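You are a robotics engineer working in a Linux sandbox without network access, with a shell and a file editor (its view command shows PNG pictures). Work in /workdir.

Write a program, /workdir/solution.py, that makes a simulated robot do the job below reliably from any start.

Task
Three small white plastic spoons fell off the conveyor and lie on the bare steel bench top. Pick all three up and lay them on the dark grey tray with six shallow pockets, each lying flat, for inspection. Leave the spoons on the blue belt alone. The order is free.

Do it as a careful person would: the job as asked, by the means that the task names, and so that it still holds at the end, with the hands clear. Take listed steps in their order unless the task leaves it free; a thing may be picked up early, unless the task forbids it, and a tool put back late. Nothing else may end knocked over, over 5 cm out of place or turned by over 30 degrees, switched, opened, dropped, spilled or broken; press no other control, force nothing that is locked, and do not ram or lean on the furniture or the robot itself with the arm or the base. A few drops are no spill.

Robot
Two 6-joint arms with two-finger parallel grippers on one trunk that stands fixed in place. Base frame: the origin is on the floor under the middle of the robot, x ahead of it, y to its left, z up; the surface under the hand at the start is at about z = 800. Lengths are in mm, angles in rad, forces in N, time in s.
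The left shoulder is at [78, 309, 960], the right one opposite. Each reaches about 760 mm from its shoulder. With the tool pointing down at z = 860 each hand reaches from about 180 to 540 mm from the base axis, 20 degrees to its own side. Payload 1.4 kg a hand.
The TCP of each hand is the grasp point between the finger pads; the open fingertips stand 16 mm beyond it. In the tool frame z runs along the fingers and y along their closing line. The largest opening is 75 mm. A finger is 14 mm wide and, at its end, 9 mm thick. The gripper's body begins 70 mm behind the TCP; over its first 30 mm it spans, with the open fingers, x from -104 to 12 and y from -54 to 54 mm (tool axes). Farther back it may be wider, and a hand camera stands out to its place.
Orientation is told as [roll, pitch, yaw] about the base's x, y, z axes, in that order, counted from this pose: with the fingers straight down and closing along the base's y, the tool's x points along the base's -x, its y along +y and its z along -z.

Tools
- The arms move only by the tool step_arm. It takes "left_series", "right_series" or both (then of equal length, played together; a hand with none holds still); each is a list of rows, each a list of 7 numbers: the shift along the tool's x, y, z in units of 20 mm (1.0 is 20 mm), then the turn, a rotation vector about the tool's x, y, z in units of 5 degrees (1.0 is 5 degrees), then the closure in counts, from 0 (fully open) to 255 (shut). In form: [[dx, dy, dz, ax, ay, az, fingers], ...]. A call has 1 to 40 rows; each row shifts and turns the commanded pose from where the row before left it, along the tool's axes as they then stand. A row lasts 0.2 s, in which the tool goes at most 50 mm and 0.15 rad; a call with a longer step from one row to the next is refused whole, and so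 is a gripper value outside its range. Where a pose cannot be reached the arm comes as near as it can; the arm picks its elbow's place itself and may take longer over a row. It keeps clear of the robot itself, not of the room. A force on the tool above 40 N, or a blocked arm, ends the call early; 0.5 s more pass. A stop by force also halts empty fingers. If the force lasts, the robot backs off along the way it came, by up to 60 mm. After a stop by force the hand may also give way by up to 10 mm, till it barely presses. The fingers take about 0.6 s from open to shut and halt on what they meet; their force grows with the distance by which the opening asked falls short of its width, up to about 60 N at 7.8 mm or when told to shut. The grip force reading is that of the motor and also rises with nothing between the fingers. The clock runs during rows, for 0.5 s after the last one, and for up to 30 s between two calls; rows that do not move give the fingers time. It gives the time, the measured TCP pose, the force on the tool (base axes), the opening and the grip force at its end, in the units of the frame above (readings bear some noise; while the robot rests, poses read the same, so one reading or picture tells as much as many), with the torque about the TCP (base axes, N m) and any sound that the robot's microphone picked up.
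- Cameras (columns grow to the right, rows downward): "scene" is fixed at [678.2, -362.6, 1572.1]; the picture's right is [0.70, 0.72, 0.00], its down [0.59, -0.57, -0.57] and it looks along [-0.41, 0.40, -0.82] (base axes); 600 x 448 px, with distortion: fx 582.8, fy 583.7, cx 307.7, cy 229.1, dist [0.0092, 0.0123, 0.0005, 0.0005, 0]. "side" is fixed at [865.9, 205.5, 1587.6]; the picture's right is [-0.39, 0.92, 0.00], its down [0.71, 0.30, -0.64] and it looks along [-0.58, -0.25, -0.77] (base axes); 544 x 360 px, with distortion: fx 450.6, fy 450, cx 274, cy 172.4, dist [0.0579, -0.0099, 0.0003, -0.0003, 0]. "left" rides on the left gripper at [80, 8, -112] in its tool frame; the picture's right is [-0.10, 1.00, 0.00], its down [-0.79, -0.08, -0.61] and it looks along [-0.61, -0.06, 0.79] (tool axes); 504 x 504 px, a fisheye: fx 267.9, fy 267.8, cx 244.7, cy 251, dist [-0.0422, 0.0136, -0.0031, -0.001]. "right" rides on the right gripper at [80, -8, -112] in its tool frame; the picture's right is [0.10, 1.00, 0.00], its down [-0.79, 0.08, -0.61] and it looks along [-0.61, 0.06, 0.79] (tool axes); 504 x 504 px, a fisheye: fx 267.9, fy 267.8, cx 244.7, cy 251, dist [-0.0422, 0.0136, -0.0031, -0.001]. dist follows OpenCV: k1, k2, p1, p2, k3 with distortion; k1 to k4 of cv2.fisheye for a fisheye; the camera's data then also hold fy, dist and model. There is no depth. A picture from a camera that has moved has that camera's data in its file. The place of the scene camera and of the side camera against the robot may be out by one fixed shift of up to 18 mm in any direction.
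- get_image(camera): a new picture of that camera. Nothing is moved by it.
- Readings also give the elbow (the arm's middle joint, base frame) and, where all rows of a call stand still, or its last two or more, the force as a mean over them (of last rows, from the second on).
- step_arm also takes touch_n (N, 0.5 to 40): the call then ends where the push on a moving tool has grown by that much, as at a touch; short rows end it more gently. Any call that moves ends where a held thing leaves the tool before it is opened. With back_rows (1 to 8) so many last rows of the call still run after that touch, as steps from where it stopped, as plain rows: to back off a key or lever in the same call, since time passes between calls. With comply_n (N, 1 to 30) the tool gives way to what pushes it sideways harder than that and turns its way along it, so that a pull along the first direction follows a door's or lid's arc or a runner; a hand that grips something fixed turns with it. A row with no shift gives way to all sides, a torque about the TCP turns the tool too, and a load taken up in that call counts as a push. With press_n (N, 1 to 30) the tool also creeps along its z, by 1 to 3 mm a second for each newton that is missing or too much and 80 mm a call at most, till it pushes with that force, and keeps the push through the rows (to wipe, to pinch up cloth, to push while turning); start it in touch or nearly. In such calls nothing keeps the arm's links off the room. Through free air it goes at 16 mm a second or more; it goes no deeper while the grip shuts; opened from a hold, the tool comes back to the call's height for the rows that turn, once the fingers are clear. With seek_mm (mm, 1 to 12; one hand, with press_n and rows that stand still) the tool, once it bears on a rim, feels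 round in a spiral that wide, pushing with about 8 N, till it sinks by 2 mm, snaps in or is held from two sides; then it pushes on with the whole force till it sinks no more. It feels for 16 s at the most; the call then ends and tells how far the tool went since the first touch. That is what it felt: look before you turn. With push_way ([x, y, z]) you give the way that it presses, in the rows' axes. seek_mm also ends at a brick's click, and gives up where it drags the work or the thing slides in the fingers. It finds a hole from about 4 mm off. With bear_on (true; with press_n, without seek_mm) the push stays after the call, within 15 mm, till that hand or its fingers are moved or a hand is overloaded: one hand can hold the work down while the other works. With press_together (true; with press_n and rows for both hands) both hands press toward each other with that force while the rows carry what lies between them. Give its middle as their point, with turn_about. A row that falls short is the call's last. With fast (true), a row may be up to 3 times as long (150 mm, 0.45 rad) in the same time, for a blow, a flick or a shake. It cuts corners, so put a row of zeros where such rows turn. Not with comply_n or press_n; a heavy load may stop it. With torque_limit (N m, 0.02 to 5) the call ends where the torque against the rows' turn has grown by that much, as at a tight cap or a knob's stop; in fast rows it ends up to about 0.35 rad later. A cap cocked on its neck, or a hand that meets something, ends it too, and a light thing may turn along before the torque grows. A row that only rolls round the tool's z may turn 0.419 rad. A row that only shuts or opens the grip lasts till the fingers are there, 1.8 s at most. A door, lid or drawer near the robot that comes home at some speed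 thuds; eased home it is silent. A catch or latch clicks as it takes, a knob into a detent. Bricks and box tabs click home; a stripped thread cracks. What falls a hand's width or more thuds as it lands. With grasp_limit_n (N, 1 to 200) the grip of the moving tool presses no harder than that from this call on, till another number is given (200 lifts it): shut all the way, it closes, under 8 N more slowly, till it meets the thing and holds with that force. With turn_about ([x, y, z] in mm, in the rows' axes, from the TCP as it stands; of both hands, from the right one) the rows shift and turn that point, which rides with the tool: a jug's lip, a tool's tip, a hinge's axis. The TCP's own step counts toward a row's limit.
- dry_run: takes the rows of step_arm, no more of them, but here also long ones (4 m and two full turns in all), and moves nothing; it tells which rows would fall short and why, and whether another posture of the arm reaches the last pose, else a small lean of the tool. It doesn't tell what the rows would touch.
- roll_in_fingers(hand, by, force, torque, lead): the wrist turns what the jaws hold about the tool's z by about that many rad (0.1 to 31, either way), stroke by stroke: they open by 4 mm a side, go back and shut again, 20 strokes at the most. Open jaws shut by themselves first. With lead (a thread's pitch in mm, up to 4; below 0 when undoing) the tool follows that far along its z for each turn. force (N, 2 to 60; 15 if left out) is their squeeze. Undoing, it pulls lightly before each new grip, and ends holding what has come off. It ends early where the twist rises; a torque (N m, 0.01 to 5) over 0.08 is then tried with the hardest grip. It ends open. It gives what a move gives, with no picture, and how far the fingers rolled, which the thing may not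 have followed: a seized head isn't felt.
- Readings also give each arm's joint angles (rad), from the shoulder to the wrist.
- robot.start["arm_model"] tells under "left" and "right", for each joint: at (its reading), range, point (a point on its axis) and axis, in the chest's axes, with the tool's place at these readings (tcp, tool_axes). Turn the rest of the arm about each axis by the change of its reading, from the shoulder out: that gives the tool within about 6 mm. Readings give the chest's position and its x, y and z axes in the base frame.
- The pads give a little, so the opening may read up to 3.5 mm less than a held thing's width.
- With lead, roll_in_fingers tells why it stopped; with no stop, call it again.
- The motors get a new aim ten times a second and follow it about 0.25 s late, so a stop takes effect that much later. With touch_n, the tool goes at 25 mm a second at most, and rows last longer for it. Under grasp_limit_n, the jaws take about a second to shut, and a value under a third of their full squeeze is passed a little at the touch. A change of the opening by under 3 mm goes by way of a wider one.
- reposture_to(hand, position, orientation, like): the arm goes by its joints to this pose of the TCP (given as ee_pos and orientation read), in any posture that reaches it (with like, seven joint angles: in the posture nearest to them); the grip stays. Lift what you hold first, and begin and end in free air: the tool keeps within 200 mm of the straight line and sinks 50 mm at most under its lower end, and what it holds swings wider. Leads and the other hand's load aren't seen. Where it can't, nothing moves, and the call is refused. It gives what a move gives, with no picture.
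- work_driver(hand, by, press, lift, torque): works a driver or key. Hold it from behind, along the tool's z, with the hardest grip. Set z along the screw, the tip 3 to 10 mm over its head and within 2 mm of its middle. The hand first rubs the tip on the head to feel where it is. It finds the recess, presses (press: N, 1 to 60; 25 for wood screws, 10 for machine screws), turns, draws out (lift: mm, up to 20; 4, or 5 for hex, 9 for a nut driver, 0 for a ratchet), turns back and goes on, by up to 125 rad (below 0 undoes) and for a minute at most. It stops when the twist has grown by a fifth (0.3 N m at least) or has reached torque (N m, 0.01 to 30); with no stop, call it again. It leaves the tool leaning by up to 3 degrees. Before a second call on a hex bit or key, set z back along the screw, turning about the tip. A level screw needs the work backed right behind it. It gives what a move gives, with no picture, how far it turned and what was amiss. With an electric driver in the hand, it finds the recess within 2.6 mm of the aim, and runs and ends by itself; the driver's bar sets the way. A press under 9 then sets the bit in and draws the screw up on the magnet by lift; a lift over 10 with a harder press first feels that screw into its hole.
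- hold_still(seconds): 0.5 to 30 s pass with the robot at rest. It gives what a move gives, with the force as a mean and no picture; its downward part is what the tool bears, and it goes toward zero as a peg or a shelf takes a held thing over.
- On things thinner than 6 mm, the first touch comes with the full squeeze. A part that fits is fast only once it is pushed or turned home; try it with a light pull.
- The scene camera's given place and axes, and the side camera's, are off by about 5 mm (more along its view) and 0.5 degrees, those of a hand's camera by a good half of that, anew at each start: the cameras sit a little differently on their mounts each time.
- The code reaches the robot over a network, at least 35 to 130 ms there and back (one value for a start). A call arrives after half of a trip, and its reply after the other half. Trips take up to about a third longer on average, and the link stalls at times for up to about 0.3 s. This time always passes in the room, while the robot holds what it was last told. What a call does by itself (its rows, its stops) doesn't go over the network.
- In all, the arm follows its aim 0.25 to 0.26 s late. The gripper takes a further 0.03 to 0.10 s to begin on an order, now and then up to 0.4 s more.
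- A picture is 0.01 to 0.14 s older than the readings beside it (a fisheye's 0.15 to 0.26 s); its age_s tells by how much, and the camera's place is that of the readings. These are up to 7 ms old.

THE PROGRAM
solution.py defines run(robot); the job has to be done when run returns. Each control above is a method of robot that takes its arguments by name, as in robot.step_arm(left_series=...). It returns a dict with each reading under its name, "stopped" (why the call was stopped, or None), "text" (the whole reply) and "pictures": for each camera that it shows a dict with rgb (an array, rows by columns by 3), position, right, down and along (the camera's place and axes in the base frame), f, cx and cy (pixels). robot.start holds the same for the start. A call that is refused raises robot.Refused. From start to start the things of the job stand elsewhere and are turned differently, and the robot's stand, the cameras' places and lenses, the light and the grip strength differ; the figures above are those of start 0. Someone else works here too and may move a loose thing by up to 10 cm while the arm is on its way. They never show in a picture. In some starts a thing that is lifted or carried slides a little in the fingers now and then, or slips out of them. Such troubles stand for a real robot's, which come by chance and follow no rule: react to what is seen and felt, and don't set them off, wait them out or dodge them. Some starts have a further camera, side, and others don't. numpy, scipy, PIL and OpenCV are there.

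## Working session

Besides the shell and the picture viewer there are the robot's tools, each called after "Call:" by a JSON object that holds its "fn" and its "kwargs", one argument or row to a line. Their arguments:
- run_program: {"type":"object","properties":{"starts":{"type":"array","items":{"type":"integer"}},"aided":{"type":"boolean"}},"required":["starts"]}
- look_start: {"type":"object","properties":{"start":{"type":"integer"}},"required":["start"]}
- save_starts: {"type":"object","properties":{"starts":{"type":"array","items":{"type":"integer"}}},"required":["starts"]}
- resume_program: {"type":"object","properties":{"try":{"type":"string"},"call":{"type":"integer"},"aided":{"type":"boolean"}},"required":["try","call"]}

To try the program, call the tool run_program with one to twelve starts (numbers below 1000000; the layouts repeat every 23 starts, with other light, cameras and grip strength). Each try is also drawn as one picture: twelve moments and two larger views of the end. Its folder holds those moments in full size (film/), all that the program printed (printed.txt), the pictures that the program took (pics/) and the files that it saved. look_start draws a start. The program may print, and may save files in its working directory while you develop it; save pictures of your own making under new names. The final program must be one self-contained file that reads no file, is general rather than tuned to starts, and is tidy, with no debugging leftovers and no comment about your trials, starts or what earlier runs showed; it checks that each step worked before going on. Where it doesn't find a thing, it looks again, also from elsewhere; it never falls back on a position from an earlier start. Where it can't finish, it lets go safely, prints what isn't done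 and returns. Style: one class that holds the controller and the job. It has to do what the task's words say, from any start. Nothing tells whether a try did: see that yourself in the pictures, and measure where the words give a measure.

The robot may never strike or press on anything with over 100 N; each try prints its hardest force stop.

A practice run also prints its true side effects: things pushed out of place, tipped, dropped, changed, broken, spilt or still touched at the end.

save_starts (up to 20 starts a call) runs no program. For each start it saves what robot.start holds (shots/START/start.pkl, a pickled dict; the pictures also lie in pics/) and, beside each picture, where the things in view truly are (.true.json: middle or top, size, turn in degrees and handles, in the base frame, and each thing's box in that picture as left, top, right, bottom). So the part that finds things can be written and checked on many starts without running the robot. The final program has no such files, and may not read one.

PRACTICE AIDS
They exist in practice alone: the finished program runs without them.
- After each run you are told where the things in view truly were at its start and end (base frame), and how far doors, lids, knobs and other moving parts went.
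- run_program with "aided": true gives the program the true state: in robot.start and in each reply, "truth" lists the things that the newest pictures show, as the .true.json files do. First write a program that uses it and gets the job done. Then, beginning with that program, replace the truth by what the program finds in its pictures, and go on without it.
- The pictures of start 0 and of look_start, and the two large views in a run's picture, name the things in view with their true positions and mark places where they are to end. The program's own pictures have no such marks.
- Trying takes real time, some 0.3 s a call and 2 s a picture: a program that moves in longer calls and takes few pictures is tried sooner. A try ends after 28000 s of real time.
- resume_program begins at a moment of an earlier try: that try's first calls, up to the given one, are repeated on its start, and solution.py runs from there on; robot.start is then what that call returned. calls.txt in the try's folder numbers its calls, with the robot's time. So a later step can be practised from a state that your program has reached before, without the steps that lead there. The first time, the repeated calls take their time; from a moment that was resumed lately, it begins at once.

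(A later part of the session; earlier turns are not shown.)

```bash
cd /workdir && ls && cat build.sh && wc -l src/* && cat src/a_head.py
```

```text
build.sh
cupdata.pkl
cups.py
dev.py
drv.npy
e1.py
e10.py
e2.py
e3.py
e4.py
e5.py
e6.py
e7.py
e8.py
e9.py
ed.py
ends.py
exp2.py
exp_base.py
fits.pkl
geo.py
good_023.py
harness_drag.py
harness_drop.py
harness_drop2.py
harness_flip.py
harness_flip3.py
harness_slide.py
kin.py
layouts.txt
lib0.py
mkresume.py
mkset.py
mkset2.py
pics
r35.pkl
r35_old.pkl
rec.pkl
runs
seg.pkl
shots
show.py
solution.py
sq.py
src
src_v1
src_v2
src_v3
src_v4
src_v5
start0
t1.py
t10.py
t11.py
t12.py
t13.py
t14.py
t15.py
t2.py
t20.py
t21.py
t22.py
t23.py
t24.py
t25.py
t26.py
t27.py
t28.py
t29.py
t3.py
t30.py
t31.py
t32.py
t33.py
t34.py
t35.py
t36.py
t37.py
t38.py
t39.py
t4.py
t40.py
t41.py
t42.py
t43.py
t44.py
t45.py
t46.py
t47.py
t48.py
t49.py
t5.py
t50.py
t51.py
t52.py
t53.py
t54.py
t55.py
t56.py
t57.py
t58.py
t59.py
t6.py
t60.py
t61.py
t62.py
t63.py
t64.py
t7.py
t8.py
t9.py
things.pkl
tr.sh
tr2.sh
tr3.sh
trayfit.py
trayhist.py
tt.py
v
#!/bin/bash
cd /workdir
if [ "$1" = final ]; then cat src/[a-d]_*.py > solution.py; else cat src/[a-d]_*.py src/z_dev.py > solution.py; fi
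python -c "import ast;ast.parse(open('solution.py').read())" && wc -l solution.py
  404 src/a_head.py
  121 src/b_tray.py
  106 src/c_spoon.py
  665 src/d_job.py
   73 src/z_dev.py
 1369 total
"""Pick the three fallen spoons off the bench and lay each in a pocket of the sample tray.

Lengths are in mm and angles in rad.  A pose is a 4 x 4 matrix.
"""
import itertools
import math
from types import SimpleNamespace

import cv2
import numpy as np
from scipy.ndimage import map_coordinates, maximum_filter, uniform_filter1d
from scipy.spatial.transform import Rotation

HANDS = ("left", "right")
SIDE = {"left": 1.0, "right": -1.0}
OTHER = {"left": "right", "right": "left"}
SPOONS = 3

BENCH_Z = 800.0
SEARCH_AREA = ((150.0, 690.0), (-460.0, 460.0))   # x and y range of the bench within reach
MIDDLE = (370.0, 440.0)    # x range that is well clear of both the bench's edge and the conveyor

PLATE_EDGES = (860.0, 927.0)     # heights of the plate across the conveyor's end
PLATE_SLOT = 370.0               # width of the dark slot under it
# Blocks that go back from a front: its x, the y of its middle, half its width and its top.
CONVEYOR_BLOCKS = np.array([(0, 0, 200, 927), (-42, 0, 68, 841)], float)     # the plate, and the handle before it
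UNSEEN_CONVEYOR = np.array([(550, 0, 1000, 930)], float)                     # all the room that it could take up
EDGE_TO_PLATE = 339.0      # the bench's near edge lies this far before the plate
CUP_RADIUS, CUP_TOP = 42.0, 856.0
CLEARANCE = 25.0           # kept from the conveyor and the cups wherever there is a choice
LEAST_CLEARANCE = 1.0

TRAY_SIZE = (152.2, 124.3)
TRAY_HEIGHT = 11.0
TRAY_Z = BENCH_Z + TRAY_HEIGHT
POCKET_SIZE = (64.5, 31.6)
POCKETS = np.array([(36.2 * i, 38.85 * j) for i in (-1, 1) for j in (-1, 0, 1)])
TRAY_OUTLINE = np.array([(i * TRAY_SIZE[0] / 2, j * TRAY_SIZE[1] / 2, 0) for i in (-1, 1) for j in (-1, 0, 1)])
TRAY_SPREAD = np.array([30, 30, 15, 0.08, 0.08, 0.2])     # how far the tray may lie from a guess

BOWL = (21.0, 13.0)        # half length and half width of a spoon's bowl
STUB = 10.0                # how far the handle's stub stands out from the bowl
SPOON_OUTLINE = np.array([(21, 0, 0)] + [(x, side * y, 0) for x, y in ((0, 13), (15, 9), (-15, 9), (-31, 4))
                                         for side in (-1, 1)], float)
SPOON_PARTS = np.array([(0, 0, 0), (-26, 0, 0)], float)     # the middle of the bowl and of the stub
RIM_HEIGHT = 5.5           # height of the bowl's rim over what the spoon lies on

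TIP = 16.0                 # the fingertips stand this far beyond the TCP
# A finger as the hand camera sees it, y counted from its pad: straight edges (from, to, outward) and hulls.
FINGER_EDGES = (
    ((-9.2, 0, 10), (-33, 1, -16), (0, -1, 0)), ((6.2, 3.4, 11), (6.2, 6.6, -7), (0, 1, 0)),
    ((6.4, 8.2, -14), (6.5, 18.1, -38), (0, 1, 0)), ((5.9, 1.7, 15.5), (5.9, 2.7, 15.5), (1, 0, 0)),
)
FINGER_HULLS = (
    ((8, -1, 17), (8, 4, 17), (-5, -1, 15), (10, 10, -17), (-22, -1, -20), (10, -1, -17)),
    ((10, 10, -17), (0, 32, -45), (10, 27, -68), (10, -1, -68), (-60, -1, -55), (-22, -1, -20)),
)
# The outermost points of a finger, and of the gripper's body with its camera.
FINGER_POINTS = np.array([(-9, 4, 16), (-33, 4, -16), (-48, 4, -38), (-60, 4, -55),
                          (8, 4, 16), (6, 9, -16), (6, 19, -38)], float)
BODY_POINTS = np.array([(x, 54, z) for x in (-104, -75, -46, -17, 12) for z in (-70, -100)] + [(100, 25, -112)], float)
TOOL_DOWN = np.diag([-1.0, 1.0, -1.0])
STILL = [0.0] * 6          # a row that does not move
FINGER_HALF_WIDTH = 7.0
FULL_OPENING = 75.0
OPENING = 40.0             # leaves room round a spoon, and keeps the fingers off its neighbours
STEER_OPENING = 18.0       # sets one fingertip on each half of a spoon
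SLIDE_OPENING = 8.0        # sets both on its bowl
GRIP_FORCE = 12.0
GUARD_FORCE = 24.0         # ends a descent; the joints' friction alone can read nearly as much
SLIDE_FORCE = 2.0
PINCH_FORCE = 10.0         # keeps the fingertips down on the bench while they shut
BUMP_TORQUE = 0.8          # N m; more than the fingertips can cause, so the gripper's body has met something

# How far each joint's aim must lead it before it moves; the shoulder (second) sticks the most.
FRICTION = np.array([0.003, 0.011, 0.006, 0.003, 0.004, 0.004])
SWING, SHOULDER, ELBOW, WRIST_ROLL = 0, 1, 2, 5
POSE_WEIGHTS = np.array([1, 1, 1, 25, 25, 40])     # what a mm and a rad of pose error count
# How far the joints' true angles and the arm's true place may lie from the readings.
ARM_ERRORS = np.array([0.015, 0.02, 0.02, 0.05, 0.04, 0.05, 5, 5, 5])

# Heights of the fingertips over the surface that they work on.
LOOK_HEIGHT = 55.0
CARRY_HEIGHT = 35.0
AIM_HEIGHT = 15.0
RELEASE_HEIGHT = 6.0
RELEASE_TOLERANCE = np.array([2.5, 1.3, 1.6, 0.07])     # along the pocket, across it, in height and in yaw
SEATED_TURN = 0.33         # turned by more against its pocket, a spoon rides on the ribs
TRAY_MARGIN = 5.0          # a bowl whose middle is nearer than this to the tray's edge lies on the tray

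PARK = (250.0, 330.0, 990.0)
SURVEY_POINTS = ((320, 260), (480, 220), (480, 50), (320, 60))    # y counts toward the hand's own side
SURVEY_TURNS = (0.0, 0.7, -0.7, 1.3)
LEANS = np.radians([0, 7, 14, 20, 25, 30])
# Ways to grip: where along the spoon, the fingers' turn against it, the width that they then hold, and what that
# way costs in a plan.
BOWL_GRIPS = ((0, 0, 26, 0), (0, 0.35, 26, 2), (0, -0.35, 26, 2))
STUB_GRIPS = ((-23, 0, 12.5, 0),)
# Ways to stand on a spoon and slide it: the hand's lean, and its turn against the spoon.
SLIDE_STANCES = np.radians(list(itertools.product((0, 14, 25, 31, 36), range(0, 360, 15))))
STEER_STANCES = np.radians(list(itertools.product((0, 7, 14), (90, -90))))
RELAY_COST = 4.0
SPOON_SCORE = 0.30         # the least score at which a find may be a spoon
CLOSE_SCORE = 0.35         # the least that a spoon scores from straight above
SURE_SCORE = 0.42          # clutter stays under this
ROUNDS = 30
NUDGES = 6
NUDGE_LENGTH = 22.0        # a spoon that catches on a rib drags the tray along,
MOST_DRAG = 38.0           # which may add up to this at the most


# ---------------------------------------------------------------- geometry

def pose(rotation=np.eye(3), position=(0, 0, 0)):
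    matrix = np.eye(4)
    matrix[:3, :3], matrix[:3, 3] = rotation, position
    return matrix


def turn(vector):
    return cv2.Rodrigues(np.asarray(vector, float))[0]


def turn_vector(rotation):
    return Rotation.from_matrix(rotation).as_rotvec()


def nudge(x):
    """The pose of a small motion: three shifts, then a rotation vector."""
    return pose(turn(x[3:6]), x[:3])


def flat_pose(x, y, z, yaw):
    return pose(turn((0, 0, yaw)), (x, y, z))


def apply(matrix, points):
    return np.asarray(points, float) @ matrix[:3, :3].T + matrix[:3, 3]


def inverse(matrix):
    return pose(matrix[:3, :3].T, -matrix[:3, :3].T @ matrix[:3, 3])


def heading(matrix):
    """Yaw of a pose, taken from its y axis, which stays level when a tool leans."""
    return math.atan2(-matrix[0, 1], matrix[1, 1])


def wrap(angle, period=2 * math.pi):
    return (angle + period / 2) % period - period / 2


def difference(a, b):
    """The shift and the rotation vector, in base axes, that take pose b to pose a."""
    return np.r_[a[:3, 3] - b[:3, 3], turn_vector(a[:3, :3] @ b[:3, :3].T)]


def raised(matrix, height):
    return pose(position=(0, 0, height)) @ matrix


def gap(a, b):
    """Level distance between two poses."""
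    return float(np.linalg.norm(a[:2, 3] - b[:2, 3]))


def within(area, place):
    return all(low < at < high for (low, high), at in zip(area, place[:2, 3]))


def off_middle(place):
    return max(MIDDLE[0] - place[0, 3], place[0, 3] - MIDDLE[1], 0)


def nearer_hand(place):
    return "left" if place[1, 3] > 0 else "right"


def arm_chain(start, hand):
    """The moving joints of an arm, in the base frame."""
    model = start["arm_model"][hand]
    chest = pose(np.array(start["chest axes"]).T, start["chest position"])
    axes = np.array(model["axis"], float) @ chest[:3, :3].T
    used = np.linalg.norm(axes, axis=1) > 0.5
    return SimpleNamespace(
        used=used, at=np.array(model["at"])[used], limits=np.array(model["range"])[used],
        points=apply(chest, model["point"])[used],
        axes=axes[used] / np.linalg.norm(axes[used], axis=1, keepdims=True),
        tool=chest @ pose(np.array(model["tool_axes"]).T, model["tcp"]))


def forward(chain, joints):
    """Tool pose and Jacobian at these joint angles."""
    link, points, axes = np.eye(4), [], []
    for point, axis, angle in zip(chain.points, chain.axes, joints - chain.at):
        points.append(apply(link, point))
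        axes.append(link[:3, :3] @ axis)
        rotation = turn(axis * angle)
        link = link @ pose(rotation, point - rotation @ point)
    tool = link @ chain.tool
    return tool, np.hstack([np.cross(axes, tool[:3, 3] - np.array(points)), axes]).T


def solve_arm(chain, tool):
    """Joint angles, elbow up, that bring the tool as near to a pose as they can, and the miss that is left."""
    def bearing(point):
        return math.atan2(point[1] - chain.points[0, 1], point[0] - chain.points[0, 0])

    swing = (bearing(tool[:3, 3]) - bearing(chain.points[3])) * chain.axes[0, 2]
    roll = wrap(heading(tool) - bearing(tool[:3, 3])) * chain.axes[WRIST_ROLL, 2]
    joints = np.array([chain.at[0] + swing, 0.7, 2.0, 0.7, math.pi / 2, np.clip(roll, -2, 2)])
    weights = np.array([1, 1, 1, 200, 200, 200])
    for _ in range(25):
        reached, slope = forward(chain, joints)
        miss, slope = difference(tool, reached) * weights, slope * weights[:, None]
        if np.linalg.norm(miss) < 0.1:
            break
        change = np.linalg.solve(slope.T @ slope + 30 * np.eye(6), slope.T @ miss)
        joints = np.clip(joints + change * min(1, 0.4 / abs(change).max()), *chain.limits.T)
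    return joints, float(np.linalg.norm(miss))


def path_between(first, last, pace):
    """Tool poses, at most pace mm apart, on the straight way from one to another."""
    yaws = heading(first), heading(last)
    start, end = (turn((0, 0, -yaw)) @ matrix[:3, :3] for yaw, matrix in zip(yaws, (first, last)))
    tilt, shift = turn_vector(start.T @ end), last[:3, 3] - first[:3, 3]
    count = math.ceil(max(np.linalg.norm(shift) / pace, (abs(yaws[1] - yaws[0]) + np.linalg.norm(tilt)) / 0.13, 1))
    return [pose(turn((0, 0, np.interp(s, (0, 1), yaws))) @ start @ turn(s * tilt), first[:3, 3] + s * shift)
            for s in np.linspace(0, 1, count + 1)]


def rows_along(path):
    """The rows, without the closure, that follow a path."""
    steps = [inverse(before) @ after for before, after in zip(path, path[1:])]
    return [np.r_[step[:3, 3] / 20, np.degrees(turn_vector(step[:3, :3])) / 5].tolist() for step in steps]


def tool_over(place, lean, height=0.0):
    """The tool whose pads straddle a bowl at this place, leaning along it, its tips height over the support."""
    lowest = TIP * math.cos(lean) + FINGER_HALF_WIDTH * math.sin(lean)
    back = (lowest - RIM_HEIGHT) * math.tan(lean) - 4 * math.sin(lean)
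    return place @ pose(turn((0, -lean, 0)) @ TOOL_DOWN, (-back, 0, lowest - RIM_HEIGHT + height))


def tool_for(grip, height):
    return tool_over(grip.spoon.pose @ grip.offset, grip.lean, height)


def clearance(blocks, points):
    """How far the nearest of some points lies outside the blocks; below zero if inside."""
    x, y, z = np.reshape(points, (-1, 3, 1)).transpose(1, 0, 2)
    front, middle, half_width, top = blocks.T
    return np.max([front - x, abs(y - middle) - half_width, z - top], axis=0).min(initial=math.inf)


def hand_clearance(blocks, tool):
    half = np.vstack([FINGER_POINTS + (0, OPENING / 2, 0), BODY_POINTS])
    return clearance(blocks, apply(tool, [half * (1, share, 1) for share in (-1, -0.5, 0, 0.5, 1)]))


# ---------------------------------------------------------------- cameras

def make_view(picture):
    axes = np.array([picture["right"], picture["down"], picture["along"]], float).T
    grey = cv2.cvtColor(np.ascontiguousarray(picture["rgb"]), cv2.COLOR_RGB2GRAY).astype(np.float32)
    view = SimpleNamespace(
        rgb=picture["rgb"], grey=grey, pose=pose(Rotation.from_matrix(axes).as_matrix(), picture["position"]),
        focal=np.array([picture["f"], picture.get("fy", picture["f"])], float),
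        centre=np.array([picture["cx"], picture["cy"]], float),
        dist=np.array(picture.get("dist", np.zeros(5)), float),
        fisheye=picture.get("model") == "fisheye",
        clear=np.zeros(grey.shape, np.uint8))
    view.clear[3:-3, 3:-3] = 1
    if view.fisheye:
        rows, columns = np.indices(grey.shape)
        view.clear[np.hypot(columns - view.centre[0], rows - view.centre[1]) > view.focal[0]] = 0
    return view


def pixels(view, points, frame=None):
    """Where points appear; frame takes them to the camera's axes (default: base points)."""
    x, y, z = np.moveaxis(apply(inverse(view.pose) if frame is None else frame, points), -1, 0)
    k = view.dist
    if view.fisheye:
        radius = np.hypot(x, y) + 1e-9
        angle = np.arctan2(radius, z)
        a2 = np.minimum(angle, 1.3) ** 2
        scale = angle * (1 + a2 * (k[0] + a2 * (k[1] + a2 * (k[2] + a2 * k[3])))) / radius
        u, v = x * scale, y * scale
    else:
        x, y = x / np.maximum(z, 1.0), y / np.maximum(z, 1.0)
        r2 = np.minimum(x * x + y * y, 1.0)
        scale = 1 + r2 * (k[0] + r2 * (k[1] + r2 * k[4]))
        u = x * scale + 2 * k[2] * x * y + k[3] * (r2 + 2 * x * x)
        v = y * scale + 2 * k[3] * x * y + k[2] * (r2 + 2 * y * y)
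    return np.stack([u, v], -1) * view.focal + view.centre


def sample(image, uv, order=1):
    return map_coordinates(image, [uv[..., 1], uv[..., 0]], order=order)


def in_sight(view, points):
    return bool(sample(view.clear, pixels(view, points), 0).all())


def hide_gripper(view, tool_in_camera, opening):
    """Mark the part of a hand camera's picture that its own gripper covers."""
    hidden = np.zeros_like(view.clear)
    for side in (-1, 1):
        for hull in FINGER_HULLS:
            corners = (np.array(hull, float) + (0, opening / 2, 0)) * (1, side, 1)
            outline = cv2.convexHull(np.round(pixels(view, corners, tool_in_camera)).astype(np.int32))
            cv2.fillConvexPoly(hidden, outline, 1)
    hidden[int(pixels(view, (10, 0, -58), tool_in_camera)[1]):] = 1
    view.clear[cv2.dilate(hidden, np.ones((9, 9), np.uint8)) > 0] = 0


def top_view(view, area, plane, step):
    """The picture laid flat on a plane: brightness, validity, and the x and y of its cells."""
    xs, ys = (np.arange(low, high, step) for low, high in area)
    x, y = np.meshgrid(xs, ys)
    uv = pixels(view, apply(plane, np.stack([x, y, np.zeros_like(x)], -1))).astype(np.float32)
    grey = cv2.remap(view.grey, uv, None, cv2.INTER_CUBIC, borderMode=cv2.BORDER_REPLICATE)
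    clear = cv2.remap(view.clear, uv, None, cv2.INTER_NEAREST)
    return np.maximum(grey, 0), clear.astype(np.float32), xs, ys


def stencil_grid(radius, step, yaw):
    """Coordinates along and across yaw for the cells of a square stencil."""
    ticks = np.arange(-round(radius / step), round(radius / step) + 1) * step
    x, y = np.meshgrid(ticks, ticks)
    return x * math.cos(yaw) + y * math.sin(yaw), y * math.cos(yaw) - x * math.sin(yaw)


def correlate(image, stencil):
    return cv2.filter2D(image, -1, stencil.astype(np.float32), borderType=cv2.BORDER_CONSTANT)


def peaks(scores, yaws, xs, ys, z, spacing, least, most):
    """The poses at the best local maxima of a stack of score maps, one for each yaw."""
    best = scores.max(0)
    cells = np.argwhere((best == maximum_filter(best, int(spacing / (xs[1] - xs[0])))) & (best > least))
    cells = sorted(map(tuple, cells), key=lambda cell: -best[cell])[:most]
    return [flat_pose(xs[j], ys[i], z, yaws[scores[:, i, j].argmax()]) for i, j in cells]


def edge_marks(start, end, outward, spacing):
    """Marks along a straight edge of a model; each is a point, the edge's direction and its outward normal."""
    length = math.dist(start, end)
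    points = np.linspace(start, end, int(length / spacing) + 1)
    return np.array([(point, np.subtract(end, start) / length, outward) for point in points])


def find_edges(view, image, frame, marks, signs, reach):
    """Search across edge marks for the steepest rise (sign 1) or fall (-1) along their normals."""
    points, tangents, normals = marks.transpose(1, 0, 2)
    uv = pixels(view, points, frame)
    along = pixels(view, points + tangents, frame) - uv
    along /= np.linalg.norm(along, axis=1, keepdims=True) + 1e-9
    across = along[:, ::-1] * (1, -1)
    across *= np.sign(np.sum((pixels(view, points + normals, frame) - uv) * across, 1, keepdims=True))
    offsets = np.arange(-reach - 1, reach + 1.01, 0.5)
    line = uv[:, None] + offsets[:, None] * across[:, None]
    profile = np.mean([sample(image, line + shift * along[:, None]) for shift in (-1, 0, 1)], 0)
    slope = (profile[:, 4:] - profile[:, :-4]) * np.reshape(signs, (-1, 1))
    index = np.clip(slope.argmax(1), 1, slope.shape[1] - 2)
    before, peak, after = (slope[np.arange(len(index)), index + i] for i in (-1, 0, 1))
    fine = 0.25 * (before - after) / np.minimum(before - 2 * peak + after, -1e-6)
    offset = offsets[2:-2][index] + np.clip(fine, -0.5, 0.5)
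    return SimpleNamespace(
        points=points, uv=uv + offset[:, None] * across, across=across, profile=profile,
        strength=np.where((peak >= before) & (peak >= after), peak, 0.0),
        seen=sample(view.clear, line, 0).all(1))


def fit_edges(view, frame, edges, use, prior_frame, spread, tolerance):
    """Move a model, tied to prior_frame by spread, onto found edges; gives its frame and the misses."""
    def misses(x):
        uv = pixels(view, edges.points[use], prior_frame @ nudge(x * spread))
        return np.sum((uv - edges.uv[use]) * edges.across[use], 1)

    moved = inverse(prior_frame) @ frame
    x = np.r_[moved[:3, 3], turn_vector(moved[:3, :3])] / spread
    for _ in range(5):
        miss = misses(x)
        slope = np.stack([(misses(x + 1e-3 * e) - miss) / 1e-3 for e in np.eye(6)], 1)
        weighted = slope.T / (1 + (miss / tolerance) ** 2) / tolerance ** 2 / 4
        x = x - np.linalg.solve(weighted @ slope + np.eye(6), weighted @ miss + x)
    return prior_frame @ nudge(x * spread), misses(x)


def fit_fingers(view, tool_in_camera, opening):
    """The tool's pose in the camera's axes, fitted to the fingers' outline; None if that is unclear."""
    marks = np.vstack([edge_marks(*edge, 3) for edge in FINGER_EDGES])
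    marks[:, 0, 1] += opening / 2
    marks, frame = np.vstack([marks, marks * (1, -1, 1)]), tool_in_camera
    spread = np.array([4, 4, 4, 0.004, 0.004, 0.004])
    for reach in (12, 6, 3, 2):
        edges = find_edges(view, view.grey / view.grey.mean(), frame, marks, 1, reach)
        frame, misses = fit_edges(view, frame, edges, edges.strength > 0.12, tool_in_camera, spread, reach / 5)
    return frame if np.sum(abs(misses) < 0.6) > 0.7 * len(marks) else None
```

```bash
cd /workdir && cat src/b_tray.py src/c_spoon.py
```

```text
# ---------------------------------------------------------------- what stands in the way

def find_conveyor(views):
    """The conveyor's blocks, from its pale end plate with the belt above and the slot below; None if unclear."""
    step, total, count = 4.0, 0.0, 1
    xs, ys = np.arange(460, 760, step), np.arange(-520, 520, step)
    for view in views:
        red = np.log(view.rgb[..., 0] + 15.0)
        for z, inward in zip(PLATE_EDGES, (5, -5)):
            uv = pixels(view, np.stack(np.meshgrid(xs, ys, (z + inward, z - inward)), -1))
            seen = sample(view.clear, uv, 0).all(-1)
            total, count = total + seen * np.clip(sample(red, uv) @ (1, -1), -0.3, 0.3), count + seen
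    scores = uniform_filter1d(total / count, round(PLATE_SLOT / step), axis=0)
    i, j = np.unravel_index(scores.argmax(), scores.shape)
    return CONVEYOR_BLOCKS + (xs[j], ys[i], 0, 0) if scores[i, j] > 0.16 else None


def find_cups(views):
    """A block round each brightly coloured cup, whose mouth looks coloured from every side."""
    step, votes = 5.0, 0
    xs, ys = np.arange(360, 680, step), np.arange(-540, 540, step)
    for view in views:
        uv = pixels(view, np.stack(np.meshgrid(xs, ys, CUP_TOP), -1)[:, :, 0])
        coloured = sample(np.ptp(np.log(view.rgb + 15.0), axis=2), uv) > 0.5
        votes = votes + sample(view.clear, uv, 0) * np.where(coloured, 1, -1)
    _, _, patches, middles = cv2.connectedComponentsWithStats((votes > 1).astype(np.uint8))
    middles = middles[1:][patches[1:, cv2.CC_STAT_AREA] > 80] * step + (xs[0], ys[0])
    return np.reshape([(x - CUP_RADIUS, y, CUP_RADIUS, CUP_TOP) for x, y in middles], (-1, 4))


# ---------------------------------------------------------------- the tray

def rectangle_marks(centre, size):
    """Edge marks on the sides of a level rectangle, clear of its corners."""
    marks = []
    for axis, side in itertools.product((0, 1), (-1, 1)):
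        outward, half_side = np.eye(3)[axis] * side, np.eye(3)[1 - axis] * (size[1 - axis] / 2 - 4)
        middle = np.r_[centre, 0] + outward * size[axis] / 2
        marks.append(edge_marks(middle - half_side, middle + half_side, outward, 5))
    return np.vstack(marks)


def tray_candidates(view, area):
    """Dark grey patches of the tray's size in brighter surroundings."""
    step, half = 4.0, np.array(TRAY_SIZE) / 2
    grey, clear, xs, ys = top_view(view, area, flat_pose(0, 0, TRAY_Z - 3, 0), step)
    if clear.sum() < 200:
        return []
    share = grey / (np.percentile(grey[clear > 0], 75) + 1)
    bright = np.interp(share, (0.6, 0.75), (0, 1)).astype(np.float32) * clear
    dark = np.interp(share, (0.1, 0.22, 0.6, 0.75), (0, 1, 1, 0)).astype(np.float32) * clear
    yaws, scores = np.arange(0, math.pi, math.pi / 36), []
    for yaw in yaws:
        u, v = stencil_grid(124, step, yaw)
        outside = np.maximum(abs(u) - half[0], abs(v) - half[1])
        score = 1.0
        for image, stencil in ((dark, outside < 0), (bright, (outside > 0) & (outside < 20))):
            score = score * correlate(image, stencil) / np.maximum(correlate(clear, stencil), 0.6 * stencil.sum())
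        scores.append(score)
    return peaks(np.array(scores), yaws, xs, ys, TRAY_Z, 70, 0.25, 5)


def fit_outline(view, prior, dark, bright):
    """A rough pose of the tray in the camera's axes, from its dark outline alone."""
    image = np.clip((view.grey - dark) / (bright - dark), 0.3, 0.65)
    frame, scale = prior, view.focal[0] / np.linalg.norm(prior[:3, 3])
    for reach in (16, 10, 6, 4):
        marks = rectangle_marks((0, 0), TRAY_SIZE)
        facing = np.sum((inverse(frame)[:3, 3] - marks[:, 0]) * marks[:, 2], 1) > 0
        marks[facing, 0, 2] = -TRAY_HEIGHT
        edges = find_edges(view, image, frame, marks, 1, max(3, round(reach * scale)))
        use = edges.seen & (edges.strength > 0.1)
        frame, _ = fit_edges(view, frame, edges, use, prior, TRAY_SPREAD, max(0.7, reach * scale / 5))
    return frame


def fit_ribs(view, frame, prior, dark, bright):
    """Refine a rough pose on the edges of the tray's top; quality is the share of those in view that fit."""
    rim = rectangle_marks((0, 0), TRAY_SIZE)
    marks = np.vstack([rim] + [rectangle_marks(centre, POCKET_SIZE) for centre in POCKETS])
    on_rim = np.arange(len(marks)) < len(rim)
    level, pale = np.log(view.grey + 15), math.log(0.6 * dark + 0.4 * bright + 15)
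    scale = view.focal[0] / np.linalg.norm(frame[:3, 3])
    for reach in (3.5, 2.5, 1.5, 1.2):
        eye = inverse(frame)[:3, 3] - marks[:, 0]
        facing = np.sum(eye * marks[:, 2], 1) / eye[:, 2] * on_rim    # a wall that shows is darker than the top
        edges = find_edges(view, level, frame, marks, np.where(facing > 0, -1, 1), max(2, round(reach * scale)))
        seen = edges.seen & ((facing <= 0) | (facing > 0.4)) & (on_rim | (edges.profile.max(1) < pale))
        use = seen & (edges.strength > 0.05)
        frame, misses = fit_edges(view, frame, edges, use, prior, TRAY_SPREAD, max(0.4, reach * scale / 4))
    fitting = int(np.sum(abs(misses) < 0.9))
    return SimpleNamespace(frame=frame, edges=fitting, quality=fitting / max(seen.sum(), 1), dark=dark, bright=bright)


def fit_tray(view, guess):
    """The tray's pose in the camera's axes, found from a guess; None if it does not fit."""
    prior = inverse(view.pose) @ guess
    rim, _, outward = rectangle_marks((0, 0), TRAY_SIZE).transpose(1, 0, 2)
    shades = []
    for points, rank in ((np.vstack([rim * size for size in (0.3, 0.5, 0.7, 0.9)]), 45), (rim + 18 * outward, 60)):
        uv = pixels(view, points, prior)
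        values = sample(view.grey, uv)[sample(view.clear, uv, 0) > 0]
        if len(values) < 25:
            return None
        shades.append(np.percentile(values, rank))
    if shades[1] < 1.2 * shades[0]:
        return None
    fits = [fit_ribs(view, frame, prior, *shades) for frame in (prior, fit_outline(view, prior, *shades))]
    fit = max(fits, key=lambda fit: fit.edges * fit.quality)
    return fit if fit.edges >= 60 and fit.quality >= 0.7 else None


def find_tray(view, area):
    for guess in tray_candidates(view, area):
        for variant in ((0, 0, 0, 0), (0, 0, 0, math.pi / 2), (0, 16, 0, math.pi / 2), (0, -16, 0, math.pi / 2)):
            fit = fit_tray(view, guess @ flat_pose(*variant))
            if fit:
                return fit
    return None


# ---------------------------------------------------------------- spoons
# A spoon's pose has its origin over the middle of the bowl, level with its top, and its x axis away from the stub.
# A flipped spoon lies on its rim and shows the keel that runs along its underside.

def spoon_pattern(flipped):
    """Points of a spoon that look brighter (weight > 0) or darker than what is round them.

    The weights have a column for each of eight stretches of the rim, and a last one for the ribbed stub or the keel.
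    """
    angle = np.linspace(0.45 - math.pi, math.pi - 0.45, 56)
    rim = np.c_[BOWL[0] * np.cos(angle), BOWL[1] * np.sin(angle) * (0.99 - 0.04 * np.cos(angle)), 0 * angle]
    outward = rim / (BOWL[0] ** 2, BOWL[1] ** 2, 1)
    outward /= np.linalg.norm(outward, axis=1, keepdims=True)
    if flipped:
        rim += 0.5 * outward - (0, 0, 5)
        lines = [((x0, side * (y0 + off)), (x1, side * (y1 + off)), weight)
                 for x0, y0, x1, y1 in ((-29.5, 3.5, -18, 4.4), (-15, 4.4, -5, 3.8), (-3, 3.7, 7, 3.1))
                 for off, weight in ((-0.9, 1.1), (0.9, -1.1)) for side in (-1, 1)]
        lines += [((x, -2.4), (x, 2.4), weight) for x, weight in ((-31.7, -1), (-29.9, 1))]
    else:
        lines = [((-21, 5.8 * side), (-29, 4.3 * side), 1) for side in (-1, 1)]
        lines += [((x, -2.8), (x, 2.8), weight)
                  for x, weight in ((-20.0, 1), (-22.1, -2.5), (-24.3, 1.5), (-26.6, -2.5), (-29.3, 1.5))]
    stretches, last = np.repeat(np.eye(9)[:8], 7, axis=0), np.tile(np.eye(9)[8], (5, 1))
    parts = [(rim - 0.8 * outward, stretches), (rim + 1.3 * outward, -stretches)]
    parts += [(np.linspace((*start, 0), (*end, 0), 5), weight * last) for start, end, weight in lines]
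    points, weights = (np.vstack(column) for column in zip(*parts))
    return points, weights / abs(weights).sum()


def fine_detail(grey, step, faint=0.015):
    """Thin bright and dark marks of a flat view, scaled to -1 .. 1 once their contrast is more than faint."""
    level = np.log(grey + 15)
    band = cv2.GaussianBlur(level, (0, 0), 0.3 / step) - cv2.GaussianBlur(level, (0, 0), 1.3 / step)
    return band / (abs(band) + faint)


def match_spoon(view, guess, flipped, reach=2.0, swing=0.25):
    """The spoon that fits best near a guessed pose and in its plane."""
    step, half = 0.4, reach + 42
    detail = fine_detail(top_view(view, [(-half, half)] * 2, guess, step)[0], step, 0.004 if flipped else 0.015)
    points, weights = spoon_pattern(flipped)
    eye = (inverse(guess) @ view.pose)[:3, 3]
    parallax = points[:, 2:] * eye[:2] / eye[2]
    best = np.zeros(3)
    for span, count in (((reach, reach, swing), 2 * round(reach) + 1), ((0.8, 0.8, 0.06), 7), ((0.2, 0.2, 0.02), 5)):
        xs, ys, yaws = (middle + np.linspace(-size, size, count) for middle, size in zip(best, span))
        shifts = np.stack(np.meshgrid(xs, ys), -1).reshape(-1, 1, 2)
        places = np.array([apply(flat_pose(half, half, 0, yaw), points)[:, :2] - parallax + shifts for yaw in yaws])
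        parts = sample(detail, places / step) @ weights
        rim = parts[..., :-1]      # where the steel glares, it is brighter than the bowl
        scores = np.maximum(rim, -0.7 * rim).sum(-1) + parts[..., -1]
        if flipped:                # both sides have a rim, so the keel has to show
            scores = np.minimum(scores, 2.8 * parts[..., -1])
        k, i = np.unravel_index(scores.argmax(), scores.shape)
        best = np.r_[shifts[i, 0], yaws[k]]
    return SimpleNamespace(score=float(scores.max()), pose=guess @ flat_pose(*best[:2], 0, best[2]), flipped=flipped)


def is_white(view, place):
    """Whether a bowl has no colour but the cast that the steel has in this picture."""
    steel = np.median(view.rgb[(view.clear > 0) & (view.grey > np.median(view.grey))], axis=0)
    bowl = cv2.getRectSubPix(np.ascontiguousarray(view.rgb), (5, 5), pixels(view, place[:3, 3]).tolist())
    share = (bowl.mean((0, 1)) + 1) / (steel + 1)
    return share.max() < 1.25 * share.min()


def top_stencil(flipped, radius, step, yaw):
    """The part of a spoon's pattern that is level with its top, drawn at this yaw."""
    points, weights = spoon_pattern(flipped)
    points, weights = points[points[:, 2] == 0], weights[points[:, 2] == 0].sum(1)
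    middle = round(radius / step)
    cells = np.round(apply(flat_pose(0, 0, 0, yaw), points) / step).astype(int) + middle
    stencil = np.zeros((2 * middle + 1,) * 2)
    np.add.at(stencil, (cells[:, 1], cells[:, 0]), weights / abs(weights).sum())
    return stencil


def find_spoons(view, area, z, spacing=40):
    """Pale things with a spoon's pattern whose top lies at height z, best first."""
    step, radius = 0.9, 33
    area = [(low - radius, high + radius) for low, high in area]
    grey, clear, xs, ys = top_view(view, area, flat_pose(0, 0, z, 0), step)
    detail = fine_detail(grey, step) * clear
    steel = np.percentile(view.grey[view.clear > 0], 70)
    pale = np.clip(5 * grey / steel - 2.3, 0, 1) * clear
    flaws = cv2.blur(1 - pale + 0.5 * abs(detail), (round(15 / step),) * 2)
    yaws, found = np.arange(-math.pi, math.pi, math.pi / 27), []
    for flipped in (False, True):
        scores = np.array([correlate(detail, top_stencil(flipped, radius, step, yaw)) for yaw in yaws])
        reverse = flat_pose(-23 if flipped else 0, 0, 0, math.pi)    # a rim or a keel looks alike from both ends
        for place in peaks(scores - (0.6 if flipped else 0.4) * flaws, yaws, xs, ys, z, spacing, 0.1, 7):
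            found += [match_spoon(view, end, flipped, 3 if flipped else 2) for end in (place, place @ reverse)]
    for spoon in found:
        flaw = sample(flaws, (spoon.pose[None, :2, 3] - (xs[0], ys[0])) / step)[0]
        shades = sample(view.grey, pixels(view, apply(spoon.pose, [(x, 0, 0) for x in range(-30, 10)]))) + 1
        spoon.score -= 0.5 * max(flaw - 0.2, 0) + max(0.7 - shades[:7].max() / np.median(shades[15:]), 0)
    spoons = []
    for spoon in sorted(found, key=lambda spoon: -spoon.score):
        apart = all((np.linalg.norm(apply(spoon.pose - better.pose, SPOON_PARTS), axis=1) > 12).all()
                    for better in spoons)
        if apart and spoon.score > SPOON_SCORE and is_white(view, spoon.pose):
            spoons.append(spoon)
    return spoons
```

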